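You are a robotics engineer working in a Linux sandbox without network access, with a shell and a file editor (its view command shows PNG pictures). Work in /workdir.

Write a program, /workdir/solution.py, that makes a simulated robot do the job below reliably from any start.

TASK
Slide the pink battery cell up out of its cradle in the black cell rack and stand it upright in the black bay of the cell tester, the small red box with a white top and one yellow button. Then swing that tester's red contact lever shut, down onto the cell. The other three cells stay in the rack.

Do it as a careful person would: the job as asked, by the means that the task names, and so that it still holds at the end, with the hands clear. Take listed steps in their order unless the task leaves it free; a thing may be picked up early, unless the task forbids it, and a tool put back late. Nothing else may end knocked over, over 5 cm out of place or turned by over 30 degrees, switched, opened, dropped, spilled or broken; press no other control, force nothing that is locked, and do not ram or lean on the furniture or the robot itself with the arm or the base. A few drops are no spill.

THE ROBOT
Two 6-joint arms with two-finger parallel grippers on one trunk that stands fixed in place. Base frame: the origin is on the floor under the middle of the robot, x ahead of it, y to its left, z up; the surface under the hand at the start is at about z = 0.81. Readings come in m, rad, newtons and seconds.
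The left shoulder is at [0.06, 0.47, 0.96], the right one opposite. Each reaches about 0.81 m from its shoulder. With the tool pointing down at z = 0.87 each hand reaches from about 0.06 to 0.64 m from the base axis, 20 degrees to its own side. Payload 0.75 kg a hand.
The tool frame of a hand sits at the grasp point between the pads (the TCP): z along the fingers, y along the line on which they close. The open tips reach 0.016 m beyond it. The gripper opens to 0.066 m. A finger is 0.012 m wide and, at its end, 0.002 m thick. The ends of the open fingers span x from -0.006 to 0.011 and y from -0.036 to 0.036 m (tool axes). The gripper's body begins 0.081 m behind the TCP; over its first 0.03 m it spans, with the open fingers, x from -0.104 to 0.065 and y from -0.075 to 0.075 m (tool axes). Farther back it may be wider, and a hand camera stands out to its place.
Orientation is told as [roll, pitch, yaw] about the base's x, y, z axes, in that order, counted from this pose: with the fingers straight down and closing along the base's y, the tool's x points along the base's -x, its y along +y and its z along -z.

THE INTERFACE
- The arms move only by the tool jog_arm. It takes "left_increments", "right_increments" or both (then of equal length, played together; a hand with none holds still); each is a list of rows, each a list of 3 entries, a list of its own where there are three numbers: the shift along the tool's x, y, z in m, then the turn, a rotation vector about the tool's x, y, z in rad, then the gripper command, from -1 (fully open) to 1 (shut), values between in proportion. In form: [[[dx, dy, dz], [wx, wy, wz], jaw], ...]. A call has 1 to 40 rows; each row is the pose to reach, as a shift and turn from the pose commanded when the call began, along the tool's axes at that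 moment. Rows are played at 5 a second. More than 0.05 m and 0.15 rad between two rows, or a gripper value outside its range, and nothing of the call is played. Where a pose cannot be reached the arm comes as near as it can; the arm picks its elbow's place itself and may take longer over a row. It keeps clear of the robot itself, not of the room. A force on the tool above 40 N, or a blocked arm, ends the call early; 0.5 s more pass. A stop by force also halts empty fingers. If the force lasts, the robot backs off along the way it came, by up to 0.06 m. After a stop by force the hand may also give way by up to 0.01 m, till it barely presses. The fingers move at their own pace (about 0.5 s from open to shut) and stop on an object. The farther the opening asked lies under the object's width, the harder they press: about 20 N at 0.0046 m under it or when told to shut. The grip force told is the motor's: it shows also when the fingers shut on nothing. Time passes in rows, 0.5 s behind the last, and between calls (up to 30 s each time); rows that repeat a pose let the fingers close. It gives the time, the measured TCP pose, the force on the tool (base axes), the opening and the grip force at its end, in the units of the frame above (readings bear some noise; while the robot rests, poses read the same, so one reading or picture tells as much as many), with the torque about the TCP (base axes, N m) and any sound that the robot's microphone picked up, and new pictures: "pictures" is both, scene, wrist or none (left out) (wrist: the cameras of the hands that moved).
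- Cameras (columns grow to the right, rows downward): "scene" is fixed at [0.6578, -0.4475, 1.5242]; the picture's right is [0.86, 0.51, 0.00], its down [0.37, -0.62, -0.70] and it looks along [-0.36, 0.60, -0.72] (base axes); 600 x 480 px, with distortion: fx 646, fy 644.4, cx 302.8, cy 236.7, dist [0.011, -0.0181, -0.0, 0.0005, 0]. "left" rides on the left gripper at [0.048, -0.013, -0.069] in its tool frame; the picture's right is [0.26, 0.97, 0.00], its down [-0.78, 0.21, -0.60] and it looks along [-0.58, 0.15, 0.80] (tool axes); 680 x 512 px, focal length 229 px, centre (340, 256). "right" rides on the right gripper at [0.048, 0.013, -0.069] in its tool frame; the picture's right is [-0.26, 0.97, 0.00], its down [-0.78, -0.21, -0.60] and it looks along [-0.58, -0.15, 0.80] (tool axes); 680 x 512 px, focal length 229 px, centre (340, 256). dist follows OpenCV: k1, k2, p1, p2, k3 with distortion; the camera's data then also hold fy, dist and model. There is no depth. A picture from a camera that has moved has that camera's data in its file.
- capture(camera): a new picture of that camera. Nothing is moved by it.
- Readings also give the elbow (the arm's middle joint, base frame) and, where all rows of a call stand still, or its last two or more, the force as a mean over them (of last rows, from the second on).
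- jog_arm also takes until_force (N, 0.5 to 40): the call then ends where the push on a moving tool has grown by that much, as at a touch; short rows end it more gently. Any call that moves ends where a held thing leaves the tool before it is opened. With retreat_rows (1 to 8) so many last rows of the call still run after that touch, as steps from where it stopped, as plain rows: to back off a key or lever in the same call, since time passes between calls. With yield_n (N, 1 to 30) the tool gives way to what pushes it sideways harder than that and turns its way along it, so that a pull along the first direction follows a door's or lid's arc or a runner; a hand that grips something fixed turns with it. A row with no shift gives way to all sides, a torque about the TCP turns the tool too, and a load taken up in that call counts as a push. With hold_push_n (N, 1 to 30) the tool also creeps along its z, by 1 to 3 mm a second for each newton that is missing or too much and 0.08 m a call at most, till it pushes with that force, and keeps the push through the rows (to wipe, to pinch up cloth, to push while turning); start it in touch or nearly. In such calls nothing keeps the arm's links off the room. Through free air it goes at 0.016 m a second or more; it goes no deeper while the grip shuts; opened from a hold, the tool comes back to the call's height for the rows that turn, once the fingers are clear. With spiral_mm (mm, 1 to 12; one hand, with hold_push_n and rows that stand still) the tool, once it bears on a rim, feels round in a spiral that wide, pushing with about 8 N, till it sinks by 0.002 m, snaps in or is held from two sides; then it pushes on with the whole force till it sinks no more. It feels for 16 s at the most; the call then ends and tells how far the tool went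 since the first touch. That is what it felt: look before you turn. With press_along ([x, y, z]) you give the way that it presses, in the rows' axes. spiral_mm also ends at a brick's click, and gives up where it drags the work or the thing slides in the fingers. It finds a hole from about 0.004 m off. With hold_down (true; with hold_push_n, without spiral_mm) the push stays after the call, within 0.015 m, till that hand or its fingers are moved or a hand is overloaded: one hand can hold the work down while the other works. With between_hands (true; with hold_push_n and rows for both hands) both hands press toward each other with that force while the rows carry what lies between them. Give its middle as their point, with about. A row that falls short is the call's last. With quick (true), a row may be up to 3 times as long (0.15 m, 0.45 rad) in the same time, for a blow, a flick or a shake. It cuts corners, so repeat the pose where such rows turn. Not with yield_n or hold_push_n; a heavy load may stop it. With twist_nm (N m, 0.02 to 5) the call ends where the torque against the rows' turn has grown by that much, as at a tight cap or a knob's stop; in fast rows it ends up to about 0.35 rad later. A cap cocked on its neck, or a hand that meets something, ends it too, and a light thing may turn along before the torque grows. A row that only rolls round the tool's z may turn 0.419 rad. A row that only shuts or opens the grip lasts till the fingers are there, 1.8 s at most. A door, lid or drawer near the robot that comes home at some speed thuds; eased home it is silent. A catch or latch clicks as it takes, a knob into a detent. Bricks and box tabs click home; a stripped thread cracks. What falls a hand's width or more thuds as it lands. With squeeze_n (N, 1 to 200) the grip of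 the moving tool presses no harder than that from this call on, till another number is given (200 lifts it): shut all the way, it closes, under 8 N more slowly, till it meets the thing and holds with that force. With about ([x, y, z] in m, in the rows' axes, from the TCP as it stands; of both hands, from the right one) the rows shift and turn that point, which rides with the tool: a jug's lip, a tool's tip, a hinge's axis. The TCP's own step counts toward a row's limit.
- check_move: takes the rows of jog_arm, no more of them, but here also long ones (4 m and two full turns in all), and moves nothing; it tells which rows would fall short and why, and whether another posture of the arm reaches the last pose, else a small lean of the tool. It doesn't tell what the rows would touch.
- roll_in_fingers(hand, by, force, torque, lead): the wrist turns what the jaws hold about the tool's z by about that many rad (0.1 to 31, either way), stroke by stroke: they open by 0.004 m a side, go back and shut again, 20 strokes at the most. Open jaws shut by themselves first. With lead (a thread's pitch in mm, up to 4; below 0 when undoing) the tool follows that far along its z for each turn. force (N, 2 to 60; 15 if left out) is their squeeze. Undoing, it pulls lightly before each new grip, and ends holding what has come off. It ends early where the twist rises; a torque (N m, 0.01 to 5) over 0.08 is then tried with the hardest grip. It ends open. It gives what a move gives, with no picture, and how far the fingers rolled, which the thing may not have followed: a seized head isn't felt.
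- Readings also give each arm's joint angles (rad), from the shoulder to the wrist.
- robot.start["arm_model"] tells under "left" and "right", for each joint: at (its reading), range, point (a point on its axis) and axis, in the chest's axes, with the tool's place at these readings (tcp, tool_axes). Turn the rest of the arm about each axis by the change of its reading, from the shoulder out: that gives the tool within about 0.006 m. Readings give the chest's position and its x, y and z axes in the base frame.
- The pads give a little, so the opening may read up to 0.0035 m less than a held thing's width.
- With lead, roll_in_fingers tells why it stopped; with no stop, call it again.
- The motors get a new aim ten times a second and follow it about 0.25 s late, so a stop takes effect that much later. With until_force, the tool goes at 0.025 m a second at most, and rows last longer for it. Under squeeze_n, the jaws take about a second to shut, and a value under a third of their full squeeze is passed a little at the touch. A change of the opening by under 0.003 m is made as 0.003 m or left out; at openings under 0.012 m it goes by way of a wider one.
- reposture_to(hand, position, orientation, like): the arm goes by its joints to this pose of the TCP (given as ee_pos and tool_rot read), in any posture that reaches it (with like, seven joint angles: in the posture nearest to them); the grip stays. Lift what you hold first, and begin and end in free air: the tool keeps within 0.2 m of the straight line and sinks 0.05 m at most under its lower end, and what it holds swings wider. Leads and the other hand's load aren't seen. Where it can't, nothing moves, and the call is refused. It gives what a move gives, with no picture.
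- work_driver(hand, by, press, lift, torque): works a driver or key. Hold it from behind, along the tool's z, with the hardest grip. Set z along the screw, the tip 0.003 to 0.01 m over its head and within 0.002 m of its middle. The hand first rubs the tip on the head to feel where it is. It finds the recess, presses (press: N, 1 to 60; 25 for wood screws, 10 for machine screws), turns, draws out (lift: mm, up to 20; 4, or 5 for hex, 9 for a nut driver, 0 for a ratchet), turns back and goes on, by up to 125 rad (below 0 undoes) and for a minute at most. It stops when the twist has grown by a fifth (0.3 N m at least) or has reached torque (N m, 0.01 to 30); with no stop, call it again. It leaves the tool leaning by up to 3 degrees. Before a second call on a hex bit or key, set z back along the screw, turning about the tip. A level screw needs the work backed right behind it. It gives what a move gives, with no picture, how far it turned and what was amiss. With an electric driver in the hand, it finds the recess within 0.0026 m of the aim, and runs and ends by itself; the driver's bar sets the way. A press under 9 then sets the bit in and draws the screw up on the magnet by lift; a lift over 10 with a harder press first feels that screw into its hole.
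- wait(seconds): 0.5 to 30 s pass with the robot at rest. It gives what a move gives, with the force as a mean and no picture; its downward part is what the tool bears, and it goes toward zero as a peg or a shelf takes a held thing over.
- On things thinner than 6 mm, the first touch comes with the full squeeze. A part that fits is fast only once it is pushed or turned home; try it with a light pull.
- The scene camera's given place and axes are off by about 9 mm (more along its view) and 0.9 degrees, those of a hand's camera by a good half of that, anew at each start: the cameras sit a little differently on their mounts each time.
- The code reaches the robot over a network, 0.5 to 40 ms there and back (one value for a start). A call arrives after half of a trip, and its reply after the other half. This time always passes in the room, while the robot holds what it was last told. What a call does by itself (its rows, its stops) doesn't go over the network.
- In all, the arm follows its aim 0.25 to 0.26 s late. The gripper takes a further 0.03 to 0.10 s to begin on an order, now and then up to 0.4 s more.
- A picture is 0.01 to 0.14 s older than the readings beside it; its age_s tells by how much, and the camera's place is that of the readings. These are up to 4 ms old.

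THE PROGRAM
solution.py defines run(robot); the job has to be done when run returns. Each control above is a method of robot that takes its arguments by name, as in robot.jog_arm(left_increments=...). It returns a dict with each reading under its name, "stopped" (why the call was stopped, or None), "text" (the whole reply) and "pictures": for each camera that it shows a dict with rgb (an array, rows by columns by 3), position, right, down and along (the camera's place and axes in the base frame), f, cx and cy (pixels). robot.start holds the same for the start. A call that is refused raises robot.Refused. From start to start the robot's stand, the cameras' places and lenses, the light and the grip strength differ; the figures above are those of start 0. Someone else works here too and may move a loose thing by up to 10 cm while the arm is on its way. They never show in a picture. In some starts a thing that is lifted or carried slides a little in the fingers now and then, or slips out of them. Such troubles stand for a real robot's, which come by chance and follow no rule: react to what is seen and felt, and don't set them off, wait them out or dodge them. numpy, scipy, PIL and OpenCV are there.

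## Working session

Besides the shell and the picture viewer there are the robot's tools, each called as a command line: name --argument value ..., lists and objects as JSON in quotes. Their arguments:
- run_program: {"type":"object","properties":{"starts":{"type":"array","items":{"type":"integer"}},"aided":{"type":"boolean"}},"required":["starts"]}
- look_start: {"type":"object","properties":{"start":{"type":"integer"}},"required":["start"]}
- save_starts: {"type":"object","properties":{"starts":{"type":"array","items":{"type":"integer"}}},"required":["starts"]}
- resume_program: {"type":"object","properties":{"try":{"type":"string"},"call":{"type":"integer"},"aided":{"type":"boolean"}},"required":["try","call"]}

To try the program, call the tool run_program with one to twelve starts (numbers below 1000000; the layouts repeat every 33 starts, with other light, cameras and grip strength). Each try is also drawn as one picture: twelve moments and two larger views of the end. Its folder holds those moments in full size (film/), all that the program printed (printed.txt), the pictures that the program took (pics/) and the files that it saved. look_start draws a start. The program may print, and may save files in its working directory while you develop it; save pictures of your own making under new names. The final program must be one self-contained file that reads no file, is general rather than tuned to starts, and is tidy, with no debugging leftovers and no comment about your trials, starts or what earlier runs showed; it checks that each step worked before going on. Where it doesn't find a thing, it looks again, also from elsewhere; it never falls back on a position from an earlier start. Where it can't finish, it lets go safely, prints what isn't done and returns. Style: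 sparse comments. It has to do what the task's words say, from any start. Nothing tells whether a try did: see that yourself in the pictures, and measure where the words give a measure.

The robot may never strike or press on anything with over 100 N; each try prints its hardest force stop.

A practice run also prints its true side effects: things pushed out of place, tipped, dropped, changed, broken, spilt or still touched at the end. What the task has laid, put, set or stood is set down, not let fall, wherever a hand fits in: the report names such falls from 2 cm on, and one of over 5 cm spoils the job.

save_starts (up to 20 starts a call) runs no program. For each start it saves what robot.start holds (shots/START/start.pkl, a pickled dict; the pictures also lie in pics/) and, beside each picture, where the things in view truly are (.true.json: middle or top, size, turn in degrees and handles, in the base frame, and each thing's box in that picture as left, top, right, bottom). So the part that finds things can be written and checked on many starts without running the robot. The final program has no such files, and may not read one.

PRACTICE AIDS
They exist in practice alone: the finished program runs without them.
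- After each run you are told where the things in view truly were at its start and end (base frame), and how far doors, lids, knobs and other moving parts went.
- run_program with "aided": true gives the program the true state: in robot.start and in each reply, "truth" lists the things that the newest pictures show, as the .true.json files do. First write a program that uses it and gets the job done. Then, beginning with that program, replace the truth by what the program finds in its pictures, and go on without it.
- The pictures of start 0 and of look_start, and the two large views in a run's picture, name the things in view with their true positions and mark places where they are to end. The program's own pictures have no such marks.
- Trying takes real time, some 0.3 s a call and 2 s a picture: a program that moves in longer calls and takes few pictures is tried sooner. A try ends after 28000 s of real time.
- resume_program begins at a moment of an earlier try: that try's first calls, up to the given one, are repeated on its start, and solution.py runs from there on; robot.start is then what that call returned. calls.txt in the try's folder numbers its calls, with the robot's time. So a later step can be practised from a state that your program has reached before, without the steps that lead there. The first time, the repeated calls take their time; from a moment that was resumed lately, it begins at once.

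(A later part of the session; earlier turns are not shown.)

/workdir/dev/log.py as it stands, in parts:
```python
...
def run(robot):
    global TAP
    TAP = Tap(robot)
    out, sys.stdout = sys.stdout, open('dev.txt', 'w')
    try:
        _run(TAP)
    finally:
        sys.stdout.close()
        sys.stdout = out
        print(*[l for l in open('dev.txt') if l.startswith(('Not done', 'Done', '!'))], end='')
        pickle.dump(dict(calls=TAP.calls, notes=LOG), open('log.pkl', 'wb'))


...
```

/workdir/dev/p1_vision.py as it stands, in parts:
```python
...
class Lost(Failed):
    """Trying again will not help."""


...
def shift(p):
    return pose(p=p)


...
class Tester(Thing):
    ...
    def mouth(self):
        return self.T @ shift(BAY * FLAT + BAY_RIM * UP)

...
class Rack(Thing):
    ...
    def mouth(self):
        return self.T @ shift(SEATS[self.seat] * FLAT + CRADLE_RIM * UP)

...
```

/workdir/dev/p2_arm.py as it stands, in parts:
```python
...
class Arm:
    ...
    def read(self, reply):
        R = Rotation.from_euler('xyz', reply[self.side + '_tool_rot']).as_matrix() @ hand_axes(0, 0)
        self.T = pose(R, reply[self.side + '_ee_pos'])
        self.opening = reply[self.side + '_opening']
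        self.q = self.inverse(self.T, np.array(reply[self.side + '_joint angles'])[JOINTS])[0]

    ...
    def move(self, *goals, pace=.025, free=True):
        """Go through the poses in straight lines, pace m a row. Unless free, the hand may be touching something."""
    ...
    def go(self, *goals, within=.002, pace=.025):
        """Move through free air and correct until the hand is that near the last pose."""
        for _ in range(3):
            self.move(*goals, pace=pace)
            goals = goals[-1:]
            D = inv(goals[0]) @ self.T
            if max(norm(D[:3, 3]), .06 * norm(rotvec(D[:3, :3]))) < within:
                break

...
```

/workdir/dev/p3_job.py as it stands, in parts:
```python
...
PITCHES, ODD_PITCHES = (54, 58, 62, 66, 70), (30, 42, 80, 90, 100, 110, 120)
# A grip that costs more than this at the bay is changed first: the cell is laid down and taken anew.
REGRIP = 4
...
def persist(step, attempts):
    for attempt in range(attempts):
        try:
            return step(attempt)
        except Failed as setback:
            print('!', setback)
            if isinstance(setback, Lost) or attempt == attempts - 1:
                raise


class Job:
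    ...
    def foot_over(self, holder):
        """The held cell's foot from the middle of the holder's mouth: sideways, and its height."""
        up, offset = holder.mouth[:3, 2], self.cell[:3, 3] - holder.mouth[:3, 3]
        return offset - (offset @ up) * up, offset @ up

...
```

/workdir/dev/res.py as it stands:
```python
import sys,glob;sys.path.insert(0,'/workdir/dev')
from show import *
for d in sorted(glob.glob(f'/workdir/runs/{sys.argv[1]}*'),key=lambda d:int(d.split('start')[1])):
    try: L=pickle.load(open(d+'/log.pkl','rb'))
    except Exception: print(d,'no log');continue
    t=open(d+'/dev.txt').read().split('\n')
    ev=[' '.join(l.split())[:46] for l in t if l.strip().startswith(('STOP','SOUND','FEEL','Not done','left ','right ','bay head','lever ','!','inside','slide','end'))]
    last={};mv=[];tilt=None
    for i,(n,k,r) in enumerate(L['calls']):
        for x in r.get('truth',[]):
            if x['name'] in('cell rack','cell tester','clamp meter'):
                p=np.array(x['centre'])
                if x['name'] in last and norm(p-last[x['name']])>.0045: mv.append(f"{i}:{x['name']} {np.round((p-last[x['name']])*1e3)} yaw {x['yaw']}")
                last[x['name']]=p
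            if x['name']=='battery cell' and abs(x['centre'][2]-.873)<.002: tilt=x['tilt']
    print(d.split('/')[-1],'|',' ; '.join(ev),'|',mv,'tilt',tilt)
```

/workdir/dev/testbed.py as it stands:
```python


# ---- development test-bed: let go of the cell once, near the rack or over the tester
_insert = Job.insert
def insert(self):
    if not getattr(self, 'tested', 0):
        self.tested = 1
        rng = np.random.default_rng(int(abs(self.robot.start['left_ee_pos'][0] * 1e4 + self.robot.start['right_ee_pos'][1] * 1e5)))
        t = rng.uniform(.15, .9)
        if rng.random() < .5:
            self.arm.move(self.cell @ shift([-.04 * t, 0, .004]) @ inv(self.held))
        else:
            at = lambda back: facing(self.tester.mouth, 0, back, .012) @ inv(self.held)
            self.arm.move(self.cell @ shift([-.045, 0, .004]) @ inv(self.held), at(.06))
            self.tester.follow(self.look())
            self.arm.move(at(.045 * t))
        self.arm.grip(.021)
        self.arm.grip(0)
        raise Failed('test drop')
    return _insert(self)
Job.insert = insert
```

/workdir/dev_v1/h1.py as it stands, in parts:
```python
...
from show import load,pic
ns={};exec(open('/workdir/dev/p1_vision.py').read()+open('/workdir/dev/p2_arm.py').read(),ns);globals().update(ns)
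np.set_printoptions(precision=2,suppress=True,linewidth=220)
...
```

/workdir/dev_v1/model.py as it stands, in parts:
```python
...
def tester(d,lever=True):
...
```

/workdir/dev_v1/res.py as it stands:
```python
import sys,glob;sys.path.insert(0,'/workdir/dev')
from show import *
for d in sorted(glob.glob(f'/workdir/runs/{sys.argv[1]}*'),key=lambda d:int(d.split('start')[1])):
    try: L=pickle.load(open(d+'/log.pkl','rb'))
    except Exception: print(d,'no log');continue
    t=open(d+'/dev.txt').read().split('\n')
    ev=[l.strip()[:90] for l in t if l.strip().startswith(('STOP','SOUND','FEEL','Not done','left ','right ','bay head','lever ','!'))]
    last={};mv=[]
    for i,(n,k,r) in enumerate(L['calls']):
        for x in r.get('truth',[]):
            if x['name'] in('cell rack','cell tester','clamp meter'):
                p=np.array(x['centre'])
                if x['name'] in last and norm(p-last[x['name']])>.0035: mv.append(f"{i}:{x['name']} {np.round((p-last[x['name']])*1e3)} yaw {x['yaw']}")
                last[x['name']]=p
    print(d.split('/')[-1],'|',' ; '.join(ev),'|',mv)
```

```bash
cd /workdir; python3 dev/res.py 025; grep -v '   foot' runs/025_start48/dev.txt | cut -c1-150 | head -170
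```

```text
025_start47 | left 0 70 ; ! test drop ; end 27 48 0.81 0.82 ; left 0 70 ; bay heading -4 1.1 ; inside? [1. 0.2] -22.4 ; lever left -16 66 0.3 ; lever angle 2 | [] tilt 0
025_start48 | right 16 70 ; ! the cell slid in the fingers ; ! test drop ; bay heading 8 0.0 ; slide 28 -31.8 ; inside? [0.6 0.4] 3.0 ; inside? [0.3 0.7] 2.9 ; inside? [-1.7 0.7] 3.2 ; inside? [3.6 0.5] 2.3 ; inside? [-3.9 -0.2] 2.6 ; inside? [4.9 0.2] 0.8 ; ! the cell did not go into the bay ; bay heading 4 0.0 ; ! the cell tester is not where it was ; bay heading 4 0.0 ; ! the cell tester is not where it was ; bay heading 4 0.0 ; inside? [0.6 1.1] 1.8 ; inside? [ 0.8 -0.2] 1.5 ; inside? [-1.6 -0.3] 1.1 ; inside? [2.9 0.2] 1.1 ; inside? [-4. 0.5] 1.0 ; inside? [4.3 0.8] 0.6 ; ! the cell did not go into the bay ; bay heading 4 0.0 ; ! no grip on the cell suits the bay ; end 375 53 0.79 0.81 ; right 0 70 ; ! the pink cell is not where it was ; end 384 74 0.78 0.75 ; end 387 47 0.77 0.76 ; right -10 70 ; bay heading 8 0.0 ; inside? [0.4 1.2] -1.0 ; inside? [0.7 0.5] -1.1 ; inside? [-2.1 0.1] -1.0 ; inside? [0.1 1.6] -22.5 ; lever right 4 62 0.0 ; lever angle 2 | [] tilt 0
025_start49 | left 0 70 ; ! test drop ; end 27 51 0.81 0.81 ; left 0 70 ; ! the pink cell is not where it was ; end 36 96 0.58 0.27 ; end 39 51 0.83 0.78 ; left 0 70 ; bay heading 4 0.1 ; inside? [0.1 0.2] -23.0 ; lever left -8 62 0.0 ; lever angle 3 | [] tilt 0
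025_start50 | left 0 70 ; ! test drop ; end 32 51 0.82 0.82 ; right 0 62 ; ! the pink cell is not where it was ; end 43 56 0.81 0.81 ; right 0 70 ; bay heading 8 0.0 ; inside? [0.9 1.2] -21.8 ; lever right 12 66 0.1 ; lever angle 2 | [] tilt 0
1 fit 4 1.00 [ 4.1  0.7 -1.6] [-0.  -0.1  0.4]
2 fit 4 0.97 [ 1.9  3.2 -6. ] [-0.   0.1 -0.2]
4 move r [ 438.2   14.1 1003.2] err [ 0.8 -0.6 -6.7] 0.7 deg F [-10.5, -15.4, -2.3] q 1.15 0.87
5 fit 13 0.94 [ 0.7 -0.9 -3.5] [ 3.2  2.2 -1. ]
right 16 70
6 move r [450.7  60.9 912.2] err [-0.4 -0.2 -3.3] 0.5 deg F [-6.1, -15.0, 3.9] q 1.27 0.77
7 fit 15 0.90 [  3.1 -14.4 -14.1] [-0.9  1.1  0. ]
8 move r [485.7  60.5 852.8] err [-0.6  0.3 -2.1] 0.2 deg F [-9.8, -14.9, 5.9] q 1.15 0.71
9 fit 15 0.87 [ 3.1 -2.   3.3] [-0.  -0.2 -0.6]
10 move r [515.5  66.4 852.5] err [-1.2  0.5 -2.1] 0.3 deg F [-10.7, -17.9, 4.8] q 1.00 0.67
11 move r [515.5  66.4 852.5] err [0.2 1.4 1.5] 0.3 deg F [10.1, 18.4, -8.8] q 0.99 0.68
12 fit 15 0.74 [-0.2  2.   2.2] [ 0.2 -0.1  0.4]
13 move r [517.2  68.7 851.6] err [ 0.6  0.1 -0.7] 0.1 deg F [-10.2, -17.1, 6.7] q 0.97 0.67
15 move r [519.7  67.5 882.3] err [-0.3 -0.4 -8.2] 1.0 deg F [7.0, 14.9, -10.0] q 0.97 0.67
16 fit 13 0.80 [-1.   1.4  0.7] [0.3 0.  0.5]
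17 move r [520.1  66.7 884. ] err [-1.5 -0.7 -9.3] 1.3 deg F [9.5, 17.2, -9.0] q 0.97 0.67
18 fit 13 0.80 [-0.4  0.8  0.1] [ 0.1 -0.1  0.1]
19 move r [519.4  65.8 884.1] err [-1.8 -1.2 -8.9] 1.1 deg F [10.4, 16.7, -9.5] q 0.98 0.67
20 near [1.  0.1 0.6] [-2.6  0.2]
20 fit 13 0.83 [-0.1 -0.3  0.1] [ 0.  -0.1 -0.1]
! the cell slid in the fingers
21 move r [465.8  48.7 931. ] err [ 0.3 -1.5 -3.8] 0.5 deg F [10.4, 18.4, -6.3] q 1.25 0.74
22 move r [462.5 -72.3 912.1] err [ 0.  -1.3  1.3] 0.3 deg F [7.2, 13.8, -7.9] q 1.67 0.91
23 near [0.7 0.1 0.7] [-0.6  0.4]
23 fit 13 0.93 [  3.9 -16.8  -5.7] [-1.   0.7 -0.8]
24 move r [495.  -86.5 904.3] err [ 1.7  0.5 -0.6] 0.3 deg F [-9.0, -9.9, 3.7] q 1.62 0.86
! test drop
bay heading 8 0.0
27 move r [ 429.   -98.2 1003.2] err [-2.2 -0.4  2.1] 0.2 deg F [-0.1, 1.9, -9.0] q 1.50 0.97
slide 28 -31.8
28 fit 13 0.88 [-4.9 16.5  6.7] [ 1.  -0.6  0.8]
29 move r [463.9 -83.7 943.9] err [-0.7 -2.  -3.2] 0.6 deg F [2.5, 0.6, 5.1] q 1.80 0.78
30 fit 13 0.75 [  3.7 -15.6  -5.3] [-1.1  0.6 -0.8]
31 move r [528.1 -87.3 933.5] err [-0.5  2.3 -0.1] 0.2 deg F [-10.4, -10.2, 1.4] q 1.62 0.66
32 fit 13 0.75 [0.4 3.4 4. ] [0.5 0.  0.3]
35 fit 13 0.72 [ 0.4 -0.   0.2] [ 0.  -0.   0.1]
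49 fit 13 0.71 [ 0.2 -0.1 -0.6] [-0.1 -0.  -0. ]
   inside? [0.6 0.4] 3.0
50 move r [529.1 -85.2 938.3] err [-2.4  0.4 -2.1] 0.9 deg F [7.7, 8.6, -7.7] q 1.62 0.66
60 fit 13 0.73 [-0.1 -0.3  0.8] [ 0. -0. -0.]
71 fit 13 0.72 [ 0.1 -0.3 -0.5] [-0.1  0.1 -0.1]
   inside? [0.3 0.7] 2.9
72 move r [529.2 -86.  938.6] err [-2.8 -0.8 -5.3] 0.8 deg F [9.5, 11.1, -7.7] q 1.65 0.63
83 fit 13 0.76 [-0.2 -0.   0.3] [ 0.  -0.1  0.1]
105 fit 13 0.74 [ 0.2 -0.4 -0.4] [ 0.   0.1 -0.2]
   inside? [-1.7  0.7] 3.2
106 move r [527.1 -86.3 938.3] err [-1.6 -1.6 -7. ] 1.0 deg F [6.5, 7.6, -8.3] q 1.67 0.61
107 move r [525.9 -88.3 938.4] err [-1.5 -0.8 -3.9] 0.5 deg F [3.3, 6.0, -8.3] q 1.67 0.60
117 fit 13 0.76 [ 0.3 -0.3  1.4] [-0.2 -0.   0.2]
130 fit 13 0.78 [-0.3  0.5 -0.3] [ 0.2  0.1 -0.2]
   inside? [3.6 0.5] 2.3
131 move r [532.9 -87.  938.8] err [-1.8  1.2 -2.8] 0.7 deg F [5.0, 6.8, -8.7] q 1.68 0.54
134 fit 13 0.78 [ 0.1 -0.7 -0.2] [-0.1 -0.1 -0. ]
175 fit 13 0.80 [ 0.5  0.1 -0.7] [ 0.   0.1 -0.1]
   inside? [-3.9 -0.2] 2.6
176 move r [526.1 -88.2 938.8] err [-3.  -2.  -5.6] 1.2 deg F [4.9, 8.2, -8.7] q 1.73 0.52
188 fit 13 0.72 [-0.3 -0.4  2. ] [ 0.1 -0.1  0.3]
201 fit 13 0.70 [ 0.2  0.1 -0.2] [-0.1 -0.  -0.1]
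   inside? [4.9 0.2] 0.8
! the cell did not go into the bay
202 move r [ 482.3 -108.5  982.3] err [ 0.4 -1.3  1.7] 0.3 deg F [11.5, 9.7, -5.6] q 1.92 0.49
bay heading 4 0.0
203 move r [ 430.1  -96.1 1003.2] err [1.5 1.6 0.7] 0.3 deg F [-7.8, -12.3, -4.0] q 1.47 0.97
204 fit 13 0.86 [-5.6 14.7 -0.7] [ 0.9 -0.8  0.5]
205 move r [463.1 -78.5 944.4] err [-0.3 -2.  -1.8] 0.3 deg F [2.4, 1.7, 5.3] q 1.73 0.84
206 fit 13 0.53 [ -0.1 -13.4  -3.8] [-1.3  1.2 -1.2]
! the cell tester is not where it was
207 move r [407.6 -85.8 995.5] err [-0.2 -2.5  2.8] 0.5 deg F [6.9, 12.7, -4.7] q 1.83 0.94
bay heading 4 0.0
208 move r [ 424.   -82.3 1003.2] err [ 0.9 -0.8  0.6] 0.3 deg F [-10.1, -12.4, -3.5] q 1.45 1.00
209 fit 13 0.84 [-0.2 -0.3 -1. ] [-0.1  0.1  0.1]
210 move r [463.  -78.6 943.2] err [ 0.2 -0.2 -0.7] 0.5 deg F [2.6, 1.2, 3.8] q 1.73 0.84
211 fit 13 0.51 [ 15.  -20.1 -10. ] [-1.2  0.3 -0.2]
! the cell tester is not where it was
212 move r [408.1 -84.5 995.6] err [-0.  -1.4  1.6] 0.5 deg F [7.3, 11.8, -5.2] q 1.82 0.94
bay heading 4 0.0
213 move r [ 423.8  -82.6 1003.2] err [-0.4 -0.8 -0.4] 0.3 deg F [-8.9, -10.6, -3.8] q 1.45 1.00
214 fit 13 0.83 [-0.6 -0.3 -0.6] [-0.   0.2 -0.1]
215 move r [462.9 -78.8 943.2] err [ 0.4 -0.4 -1.7] 0.1 deg F [2.9, 1.6, 3.9] q 1.73 0.84
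216 fit 13 0.85 [  4.6 -15.2  -4.3] [-1.1  0.4 -0.7]
217 move r [527.9 -86.3 932.9] err [0.5 0.9 0.8] 0.3 deg F [-10.3, -11.5, 2.0] q 1.57 0.74
218 fit 13 0.75 [0.8 3.6 4.5] [ 0.5 -0.   0.2]
226 fit 13 0.76 [-0.  -0.5 -0.2] [-0.1 -0.  -0.1]
236 fit 13 0.80 [ 0.3 -0.3 -0. ] [0.  0.  0.1]
   inside? [0.6 1.1] 1.8
237 move r [528.8 -83.9 938.4] err [-0.7 -1.1  0.9] 0.2 deg F [5.9, 8.4, -8.3] q 1.58 0.74
247 fit 13 0.72 [ 0.2 -0.1  0.3] [-0.1 -0.   0.1]
257 fit 13 0.72 [-0.3  0.2 -0.2] [ 0.1  0.1 -0.1]
   inside? [ 0.8 -0.2] 1.5
258 move r [529.5 -85.5 938.4] err [-2.5 -0.7 -1.9] 0.5 deg F [7.7, 9.0, -7.3] q 1.61 0.70
268 fit 13 0.74 [-0.1 -0.5  0.2] [-0.1  0.1 -0. ]
279 fit 13 0.71 [ 0.5  0.2 -0. ] [-0.  -0.1  0.1]
   inside? [-1.6 -0.3] 1.1
280 move r [527.4 -85.8 938.9] err [-2.6 -1.3 -3.4] 0.6 deg F [5.7, 7.2, -7.7] q 1.63 0.67
290 fit 13 0.74 [-0.3 -0.3  0.9] [ 0.  0. -0.]
303 fit 13 0.72 [ 0.2  0.1 -0.4] [-0.   0.1  0. ]
   inside? [2.9 0.2] 1.1
304 move r [531.9 -85.8 939.3] err [-2.7 -0.3 -2.5] 0.7 deg F [9.2, 10.1, -7.4] q 1.64 0.62
309 fit 13 0.75 [-0.3 -0.3 -0.1] [-0.  -0.1 -0. ]
329 fit 13 0.75 [ 0.3 -0.4 -0.2] [-0.1  0.1 -0.1]
   inside? [-4.   0.5] 1.0
330 move r [525.3 -86.5 939.3] err [-2.7 -2.8 -4. ] 0.4 deg F [4.8, 4.9, -8.5] q 1.69 0.61
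341 fit 13 0.72 [-0.4  0.3  1.4] [ 0.1 -0.1  0. ]
352 fit 13 0.77 [ 0.4 -0.2 -0.3] [-0.   0.1  0.2]
   inside? [4.3 0.8] 0.6
! the cell did not go into the bay
353 move r [ 479.2 -101.9  981.9] err [-0.3 -1.6  3.2] 0.2 deg F [10.9, 11.2, -5.3] q 1.87 0.59
bay heading 4 0.0
354 move r [ 478.9 -103.5  985.1] err [0. 0. 0.] 0.0 deg F [9.0, 11.7, -6.1] q 1.87 0.59
355 move r [ 349.7 -153.2  974.8] err [-0.9 -2.   2.2] 0.6 deg F [-6.7, -11.9, -4.0] q 1.74 1.09
357 move r [ 380.1 -120.   849.8] err [ 1.7  1.  -0.2] 0.2 deg F [-7.9, -10.3, 2.8] q 1.72 0.81
370 move r [ 365.3 -117.3  883.2] err [1.4 0.  4.4] 0.5 deg F [1.1, 0.0, -8.5] q 1.73 0.87
! no grip on the cell suits the bay
371 move r [ 346.5 -140.5  990. ] err [-0.7  0.3  5.8] 0.6 deg F [0.6, 0.9, -7.9] q 1.67 1.13
372 move r [ 320. -380. 1070.] err [-3.  -3.2  0.9] 1.1 deg F [8.6, 5.3, 5.4] q 2.11 1.19
374 move r [ 315.9 -124.1 1003.2] err [ 0.2  3.4 -3.1] 0.6 deg F [-3.3, -7.8, -0.3] q 1.83 1.01
375 fit 13 0.95 [-2.9 -6.  -9.8] [ 2.7  2.3 -1.3]
375 fit 13 0.88 [-6.3  7.4 -0.9] [-0.1  0.2 -0.5]
end 375 53 0.79 0.81
right 0 70
376 move r [ 380.  -144.4  965.3] err [-0.5  0.8 -1.7] 0.6 deg F [-10.1, -11.5, -4.3] q 1.54 1.21
377 move r [ 416.3 -113.2  880.1] err [ 0.4  2.  -2.3] 0.1 deg F [-9.6, -11.7, 0.3] q 1.45 1.05
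378 fit 1 0.16 [-13.1  20.6  21.9] [-0.2 -0.3 -0. ]
! the pink cell is not where it was
379 move r [ 400.8 -108.1  935.6] err [-0.3  0.2  1. ] 0.3 deg F [0.3, 0.1, -8.5] q 1.40 1.19
380 move r [ 389.5 -119.6  990. ] err [1.  0.2 1.4] 0.2 deg F [1.4, 0.1, -8.1] q 1.36 1.31
381 move r [ 320. -380. 1070.] err [-3.4 -1.3  0.3] 1.0 deg F [8.6, 5.5, 3.8] q 2.12 1.18
383 move r [ 217.8 -159.8 1003.2] err [-1.6  1.2 -2.2] 0.7 deg F [-1.0, -10.1, -0.5] q 2.06 1.14
384 fit 13 0.69 [ -5.7 -14.4 -13.2] [ 1.5 -0.8 -1.6]
384 fit 13 0.93 [  0.   -7.2 -11.5] [-0.9  0.5 -0.2]
end 384 74 0.78 0.75
385 move r [ 228.4 -268.   962.9] err [ 0.9 -0.5 -0.7] 0.4 deg F [-8.3, -8.9, -2.3] q 1.89 1.68
386 move r [ 243.7 -249.6  882.9] err [0.7 0.7 0.5] 0.1 deg F [-6.4, -9.9, 2.6] q 1.91 1.46
388 move r [ 228.4 -268.   962.9] err [0.9 0.3 3.6] 0.5 deg F [-0.4, 1.0, -8.4] q 1.88 1.69
end 387 47 0.77 0.76
right -10 70
389 move r [ 306.  -182.2  972.1] err [-0.4 -2.2 -0.6] 0.1 deg F [9.5, 8.6, 0.6] q 1.99 0.96
390 move r [ 346.2 -152.4  886. ] err [-1.4  0.4 -4.8] 0.7 deg F [-8.5, -6.8, 2.4] q 1.94 0.74
391 fit 1 0.95 [-10.2   0.6   7. ] [-1.9  1.8  0. ]
392 move r [ 336.3 -156.3  861.9] err [-2.  -2.5 -2.3] 0.4 deg F [0.8, 1.7, 6.9] q 2.04 0.62
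393 fit 1 0.89 [0.1 2.9 0.9] [ 0.6  1.1 -1.2]
394 move r [ 333.6 -156.5  834.2] err [ 1.6  0.2 -0.6] 0.4 deg F [2.8, 0.9, 6.1] q 2.07 0.51
395 fit 1 0.93 [0.7 2.3 0.7] [ 0.2  0.1 -3.2]
396 move r [ 334.7 -158.3  831.4] err [1.  1.3 1.7] 0.2 deg F [5.6, 2.3, 8.0] q 2.08 0.50
397 move r [ 334.7 -158.3  831.4] err [0.9 1.3 1.7] 0.4 deg F [4.6, 4.3, 11.2] q 2.08 0.50
398 move r [ 334.7 -158.3  831.4] err [0.9 1.2 1.6] 0.4 deg F [5.7, 6.7, 11.8] q 2.08 0.50
400 move r [ 335.8 -158.7  872.2] err [ 0.8 -0.1  2.8] 0.5 deg F [0.7, 0.3, -10.4] q 2.05 0.61
401 near [0.5 0.  0.5] [-4.1  1. ]
402 move r [ 320.7 -176.7  955. ] err [-0.7 -1.7  2.1] 0.7 deg F [-0.5, 1.5, -9.9] q 2.03 0.83
bay heading 8 0.0
403 move r [ 415.4  -94.1 1003.2] err [-0.1  1.8 -3.7] 0.8 deg F [-5.7, -7.1, -2.4] q 1.51 0.99
404 near [0.2 0.1 0.9] [ 0.1 -0.1]
404 fit 13 0.95 [ 5.6 13.3  9. ] [1.7 2.8 0.5]
405 move r [459.8 -82.1 910.4] err [-1.1 -0.3 -4.6] 1.1 deg F [0.9, 2.0, 4.9] q 1.80 0.72
406 near [0.3 0.1 1.6] [ 3.9 -0.8]
406 fit 13 0.94 [  4.9 -16.8  -3.6] [-1.   0.8 -1. ]
407 move r [524.7 -88.  901.5] err [-0.1  0.4 -0.9] 0.2 deg F [-9.6, -10.4, 3.2] q 1.65 0.68
408 near [-0.2  0.1  0.9] [0.2 0.3]
408 fit 13 0.80 [0.9 2.1 3.7] [ 0.3 -0.1  0.1]
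415 fit 13 0.84 [ 0.2 -0.3 -0.5] [-0.  -0.   0.1]
425 fit 13 0.78 [ 0.6 -0.4 -0.3] [-0.1  0.1 -0.1]
   inside? [0.4 1.2] -1.0
426 move r [526.4 -86.3 906. ] err [-1.   1.1 -2.8] 0.5 deg F [7.0, 10.1, -9.0] q 1.65 0.69
437 fit 13 0.80 [-0.3 -0.3  0.3] [-0.1  0.   0.1]
448 fit 13 0.83 [0.1 0.3 0.2] [ 0.1 -0.   0. ]
   inside? [0.7 0.5] -1.1
449 move r [526.6 -87.1 906.5] err [-2.   0.6 -2.3] 0.5 deg F [7.4, 9.8, -8.6] q 1.67 0.66
458 fit 13 0.84 [-0.2 -0.6  0.3] [-0.   0.  -0.1]
470 fit 13 0.82 [ 0.3 -0.1 -0.2] [-0. -0. -0.]
   inside? [-2.1  0.1] -1.0
```

View /workdir/runs/025_start48/film.png

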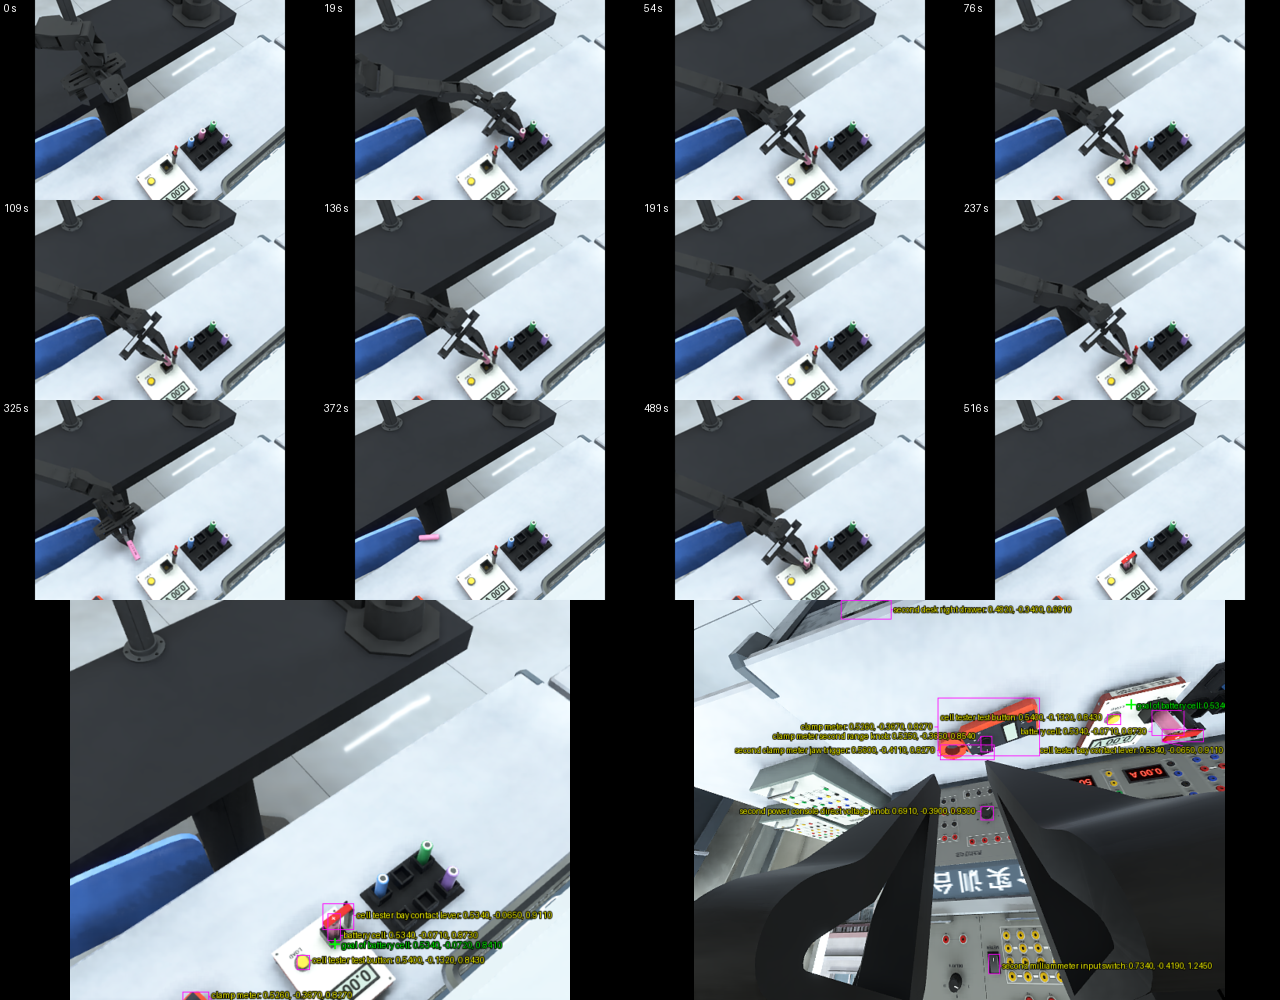

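```bash
cd /workdir; mkdir -p dev/bak5; cp dev/p?_*.py dev/bak5/
python3 - <<'E'
import re
p='dev/p3_job.py'; s=open(p).read()
s=s.replace("""        for _ in range(3):
            rise = .011 - self.foot_over(rack)[1]
""","""        for goal in LIFTS:
            rise = goal - self.foot_over(rack)[1]
""")
s=s.replace("""        for _ in range(3):
            height = self.foot_over(tester)[1]
            if height < .004:
                arm.move(shift((.011 - height) * tester.mouth[:3, 2]) @ arm.T, pace=.004, free=False)
""","""        for goal in LIFTS:
            height = self.foot_over(tester)[1]
            if height < .004:
                arm.move(shift((goal - height) * tester.mouth[:3, 2]) @ arm.T, pace=.004, free=False)
""")
s=s.replace("""# A grip that costs more""","""# Heights over a holder's rim that the cell's foot is sent to, one after the other while the arm sags under them.
LIFTS = (.011, .016, .021)
# A grip that costs more""")
s=s.replace("""            print('!', setback)
            if isinstance(setback, Lost) or attempt == attempts - 1:
                raise
""","""            if isinstance(setback, Lost) or attempt == attempts - 1:
                raise
            print(f'Trying again: {setback}.')
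""")
out=[]
for l in s.split('\n'):
    if l.strip().startswith('print(') and not any(k in l for k in ('Done:','Not done','Trying again')):
        l+='  #DBG'
    out.append(l)
open(p,'w').write('\n'.join(out))
p='dev/p1_vision.py'; s=open(p).read()
out=[]
for l in s.split('\n'):
    if l.strip().startswith('print('): l+='  #DBG'
    out.append(l)
open(p,'w').write('\n'.join(out))
E
sed -i "s/('Not done', 'Done', '!')/('Not done', 'Done', 'Trying')/" dev/log.py
cat > build.sh <<'E'
cd /workdir
if [ "$1" = final ]; then cat dev/p1_vision.py dev/p2_arm.py dev/p3_job.py | grep -v '#DBG' > solution.py
else cat dev/p1_vision.py dev/p2_arm.py dev/p3_job.py dev/log.py $( [ "$1" = test ] && echo dev/testbed.py ) > solution.py; fi
python3 -c "import ast;ast.parse(open('solution.py').read())"
E
sh build.sh final; grep -n 'print\|truth\|open(' solution.py; wc -l solution.py; python3 -m pyflakes solution.py 2>&1 | head
python3 - <<'E'
import ast,re,collections
s=open('/workdir/solution.py').read(); t=ast.parse(s)
names=collections.Counter(re.findall(r'[A-Za-z_]\w*',s))
for n in ast.walk(t):
    if isinstance(n,(ast.FunctionDef,ast.ClassDef)) and names[n.name]<2: print('unused',n.name)
    if isinstance(n,ast.Name) and isinstance(n.ctx,ast.Store) and names[n.id]<2: print('unused var',n.id)
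    if isinstance(n,ast.Attribute) and isinstance(n.ctx,ast.Store) and names[n.attr]<2: print('unused attr',n.attr)
print(max(len(l) for l in s.split('\n')))
E
```

```text
796:            print(f'Trying again: {setback}.')
1160:        print('Done: the pink cell stands in the bay and the lever is shut.')
1162:        print(f'Not done: {left_to_do} ({problem}).')
1166:        print(f'Not done: take the hand away ({problem}).')
1166 solution.py
python3.13: No module named pyflakes
unused run
130
```

run_program --starts '[100,101,102,103,104,105,106,107,108,109,110,111]'

```text
start 100: the program ran to its end; ended at 78 s after 63 calls; force stops 0; side effects: none; picture: runs/026_start100/film.png
truly, at the start (base frame, m): battery cell middle [0.522, 0.18, 0.849], turned -90.0 degrees; cell tester bay top [0.535, 0.028, 0.841], turned -90.0 degrees; cell tester bay contact lever middle [0.535, 0.059, 0.93], turned to 95.0 degrees (shut 0.0, open 95.0); battery cell middle [0.522, 0.226, 0.849], turned -90.0 degrees; battery cell middle [0.522, 0.134, 0.849], turned -90.0 degrees; battery cell middle [0.578, 0.226, 0.849], turned -90.0 degrees; cell rack middle [0.55, 0.18, 0.823], turned -90.0 degrees; cell tester test button middle [0.54, -0.032, 0.843], slid to -0.0 (shut 0.0, open 0.003); clamp meter second range knob middle [0.525, -0.265, 0.854], turned to 0.0 degrees (shut 0.0, open 150.0); clamp meter middle [0.526, -0.267, 0.827], turned -168.0 degrees; cell tester middle [0.57, 0.0, 0.862], turned -90.0 degrees; second power console voltage knob middle [0.691, 0.32, 0.925], turned to -0.0 degrees (shut 0.0, open 228.0); second clamp meter jaw trigger middle [0.56, -0.311, 0.827], turned to -0.0 degrees (shut 0.0, open 28.0); second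 power console direct current switch middle [0.695, -0.19, 0.91], turned to -7.0 degrees (shut -7.0, open 7.0); second desk left drawer middle [0.482, 0.36, 0.691], slid to 0.0 (shut 0.0, open 0.32); second desk right drawer middle [0.482, -0.24, 0.691], slid to 0.0 (shut 0.0, open 0.32)
truly, at the end (base frame, m): battery cell middle [0.535, 0.028, 0.873], turned -79.0 degrees; cell tester bay top [0.535, 0.028, 0.841], turned -90.0 degrees; cell tester bay contact lever middle [0.535, 0.035, 0.911], turned to 0.8 degrees (shut 0.0, open 95.0); clamp meter second range knob middle [0.525, -0.265, 0.854], turned to 0.0 degrees (shut 0.0, open 150.0); battery cell middle [0.522, 0.226, 0.849], turned -90.0 degrees; clamp meter middle [0.526, -0.267, 0.827], turned -168.0 degrees; second clamp meter jaw trigger middle [0.56, -0.311, 0.827], turned to -0.0 degrees (shut 0.0, open 28.0); battery cell middle [0.578, 0.226, 0.849], turned -90.0 degrees; battery cell middle [0.522, 0.134, 0.849], turned -90.0 degrees; cell rack middle [0.55, 0.18, 0.823], turned -90.0 degrees; second power console voltage knob middle [0.691, 0.32, 0.925], turned to -0.0 degrees (shut 0.0, open 228.0); second power console direct voltage knob middle [0.691, -0.29, 0.93], turned to 0.0 degrees (shut 0.0, open 240.0); second desk right drawer middle [0.482, -0.24, 0.691], slid to 0.0 (shut 0.0, open 0.32)
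truly, parts that move: cell tester bay contact lever turns from 0 (shut) to 95 (open) degrees: 95 at the start, 0.7 to 95 on the way, 0.8 at the end; cell tester test button slides from 0 (shut) to 3 (open) mm: -0 at the start, -0 to -0 on the way, -0 at the end; clamp meter second range knob turns from 0 (shut) to 150 (open) degrees: 0 at the start, 0 to 0 on the way, 0 at the end; second power console voltage knob turns from 0 (shut) to 228 (open) degrees: -0 at the start, -0 to -0 on the way, -0 at the end; second clamp meter jaw trigger turns from 0 (shut) to 28 (open) degrees: -0 at the start, -0 to -0 on the way, -0 at the end; second power console direct current switch turns from -7 (shut) to 7 (open) degrees: -7 at the start, -7 to -7 on the way, -7 at the end; second desk left drawer slides from 0 (shut) to 320 (open) mm: 0 at the start, 0 to 0 on the way, 0 at the end; second desk right drawer slides from 0 (shut) to 320 (open) mm: 0 at the start, 0 to 0 on the way, 0 at the end
Done: the pink cell stands in the bay and the lever is shut.

start 101: the program ran to its end; ended at 75 s after 61 calls; force stops 0; side effects: none; picture: runs/026_start101/film.png
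truly, at the start (base frame, m): battery cell middle [0.522, 0.13, 0.849], turned -90.0 degrees; cell tester bay top [0.535, -0.022, 0.841], turned -90.0 degrees; cell tester bay contact lever middle [0.535, 0.009, 0.93], turned to 95.0 degrees (shut 0.0, open 95.0); cell tester test button middle [0.54, -0.082, 0.843], slid to -0.0 (shut 0.0, open 0.003); clamp meter second range knob middle [0.525, -0.315, 0.854], turned to 0.0 degrees (shut 0.0, open 150.0); clamp meter middle [0.526, -0.317, 0.827], turned -168.0 degrees; battery cell middle [0.522, 0.176, 0.849], turned -90.0 degrees; cell tester middle [0.57, -0.05, 0.862], turned -90.0 degrees; battery cell middle [0.522, 0.084, 0.849], turned -90.0 degrees; battery cell middle [0.578, 0.176, 0.849], turned -90.0 degrees; cell rack middle [0.55, 0.13, 0.823], turned -90.0 degrees; second clamp meter jaw trigger middle [0.56, -0.361, 0.827], turned to -0.0 degrees (shut 0.0, open 28.0); second power console direct current switch middle [0.695, -0.24, 0.91], turned to -7.0 degrees (shut -7.0, open 7.0); second desk right drawer middle [0.482, -0.29, 0.691], slid to 0.0 (shut 0.0, open 0.32); second power console direct voltage knob middle [0.691, -0.34, 0.93], turned to 0.0 degrees (shut 0.0, open 240.0); second power console voltage knob middle [0.691, 0.27, 0.925], turned to -0.0 degrees (shut 0.0, open 228.0)
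truly, at the end (base frame, m): battery cell middle [0.536, -0.023, 0.873], turned -88.0 degrees; cell tester bay top [0.535, -0.022, 0.841], turned -90.0 degrees; cell tester bay contact lever middle [0.535, -0.015, 0.911], turned to 0.9 degrees (shut 0.0, open 95.0); clamp meter second range knob middle [0.525, -0.315, 0.854], turned to 0.0 degrees (shut 0.0, open 150.0); clamp meter middle [0.526, -0.317, 0.827], turned -168.0 degrees; second clamp meter jaw trigger middle [0.56, -0.361, 0.827], turned to -0.0 degrees (shut 0.0, open 28.0); battery cell middle [0.522, 0.178, 0.849], turned -91.0 degrees; second power console direct voltage knob middle [0.691, -0.34, 0.93], turned to 0.0 degrees (shut 0.0, open 240.0); battery cell middle [0.578, 0.178, 0.849], turned -91.0 degrees; second power console voltage knob middle [0.691, 0.27, 0.925], turned to -0.0 degrees (shut 0.0, open 228.0); battery cell middle [0.521, 0.086, 0.849], turned -91.0 degrees; second desk right drawer middle [0.482, -0.29, 0.691], slid to 0.0 (shut 0.0, open 0.32); cell rack middle [0.55, 0.132, 0.823], turned -91.0 degrees; second power console start button middle [0.695, 0.462, 0.89], slid to -0.0 (shut 0.0, open 0.003); second power console direct current switch middle [0.695, -0.24, 0.91], turned to -7.0 degrees (shut -7.0, open 7.0); cell tester test button middle [0.54, -0.082, 0.843], slid to -0.0 (shut 0.0, open 0.003)
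truly, parts that move: cell tester bay contact lever turns from 0 (shut) to 95 (open) degrees: 95 at the start, 0.7 to 95 on the way, 0.9 at the end; cell tester test button slides from 0 (shut) to 3 (open) mm: -0 at the start, -0 to -0 on the way, -0 at the end; clamp meter second range knob turns from 0 (shut) to 150 (open) degrees: 0 at the start, 0 to 0 on the way, 0 at the end; second clamp meter jaw trigger turns from 0 (shut) to 28 (open) degrees: -0 at the start, -0 to -0 on the way, -0 at the end; second power console direct current switch turns from -7 (shut) to 7 (open) degrees: -7 at the start, -7 to -7 on the way, -7 at the end; second desk right drawer slides from 0 (shut) to 320 (open) mm: 0 at the start, 0 to 0 on the way, 0 at the end; second power console direct voltage knob turns from 0 (shut) to 240 (open) degrees: 0 at the start, 0 to 0 on the way, 0 at the end; second power console voltage knob turns from 0 (shut) to 228 (open) degrees: -0 at the start, -0 to -0 on the way, -0 at the end
Done: the pink cell stands in the bay and the lever is shut.

start 102: the program ran to its end; ended at 133 s after 88 calls; force stops 0; side effects: none; picture: runs/026_start102/film.png
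truly, at the start (base frame, m): battery cell middle [0.522, 0.08, 0.849], turned -90.0 degrees; cell tester bay top [0.535, -0.072, 0.841], turned -90.0 degrees; cell tester bay contact lever middle [0.535, -0.041, 0.93], turned to 95.0 degrees (shut 0.0, open 95.0); cell tester test button middle [0.54, -0.132, 0.843], slid to -0.0 (shut 0.0, open 0.003); clamp meter second range knob middle [0.525, -0.365, 0.854], turned to 0.0 degrees (shut 0.0, open 150.0); cell tester middle [0.57, -0.1, 0.862], turned -90.0 degrees; clamp meter middle [0.526, -0.367, 0.827], turned -168.0 degrees; battery cell middle [0.522, 0.034, 0.849], turned -90.0 degrees; second power console emergency stop button middle [0.67, 0.535, 0.89], slid to 0.0 (shut 0.0, open 0.008)
truly, at the end (base frame, m): battery cell middle [0.534, -0.072, 0.873], turned -91.0 degrees; cell tester bay top [0.535, -0.072, 0.841], turned -90.0 degrees; cell tester bay contact lever middle [0.535, -0.065, 0.91], turned to 0.6 degrees (shut 0.0, open 95.0); clamp meter second range knob middle [0.525, -0.365, 0.854], turned to 0.0 degrees (shut 0.0, open 150.0); clamp meter middle [0.526, -0.367, 0.827], turned -168.0 degrees; second clamp meter jaw trigger middle [0.56, -0.411, 0.827], turned to -0.0 degrees (shut 0.0, open 28.0); second power console direct voltage knob middle [0.691, -0.39, 0.93], turned to 0.0 degrees (shut 0.0, open 240.0); cell tester test button middle [0.54, -0.132, 0.843], slid to -0.0 (shut 0.0, open 0.003); second power console emergency stop button middle [0.67, 0.535, 0.89], slid to 0.0 (shut 0.0, open 0.008); second desk right drawer middle [0.482, -0.34, 0.691], slid to 0.0 (shut 0.0, open 0.32); second power console direct current switch middle [0.695, -0.29, 0.91], turned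 to -7.0 degrees (shut -7.0, open 7.0)
truly, parts that move: cell tester bay contact lever turns from 0 (shut) to 95 (open) degrees: 95 at the start, 0.6 to 95 on the way, 0.6 at the end; cell tester test button slides from 0 (shut) to 3 (open) mm: -0 at the start, -0 to -0 on the way, -0 at the end; clamp meter second range knob turns from 0 (shut) to 150 (open) degrees: 0 at the start, 0 to 0 on the way, 0 at the end; second power console emergency stop button slides from 0 (shut) to 8 (open) mm: 0 at the start, 0 to 0 on the way, 0 at the end; second power console voltage knob turns from 0 (shut) to 228 (open) degrees: -0 at the start, -0 to -0 on the way, -0 at the end; second resistance box tens knob turns from 0 (shut) to 270 (open) degrees: 0 at the start, 0 to 0 on the way, 0 at the end; second power console direct current switch turns from -7 (shut) to 7 (open) degrees: -7 at the start, -7 to -7 on the way, -7 at the end; second resistance box hundreds knob turns from 0 (shut) to 270 (open) degrees: 270 at the start, 270 to 270 on the way, 270 at the end
Trying again: the cell slid in the fingers.
Trying again: the cell slid in the fingers.
Done: the pink cell stands in the bay and the lever is shut.

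start 103: the program ran to its end; ended at 76 s after 61 calls; force stops 0; side effects: none; picture: runs/026_start103/film.png
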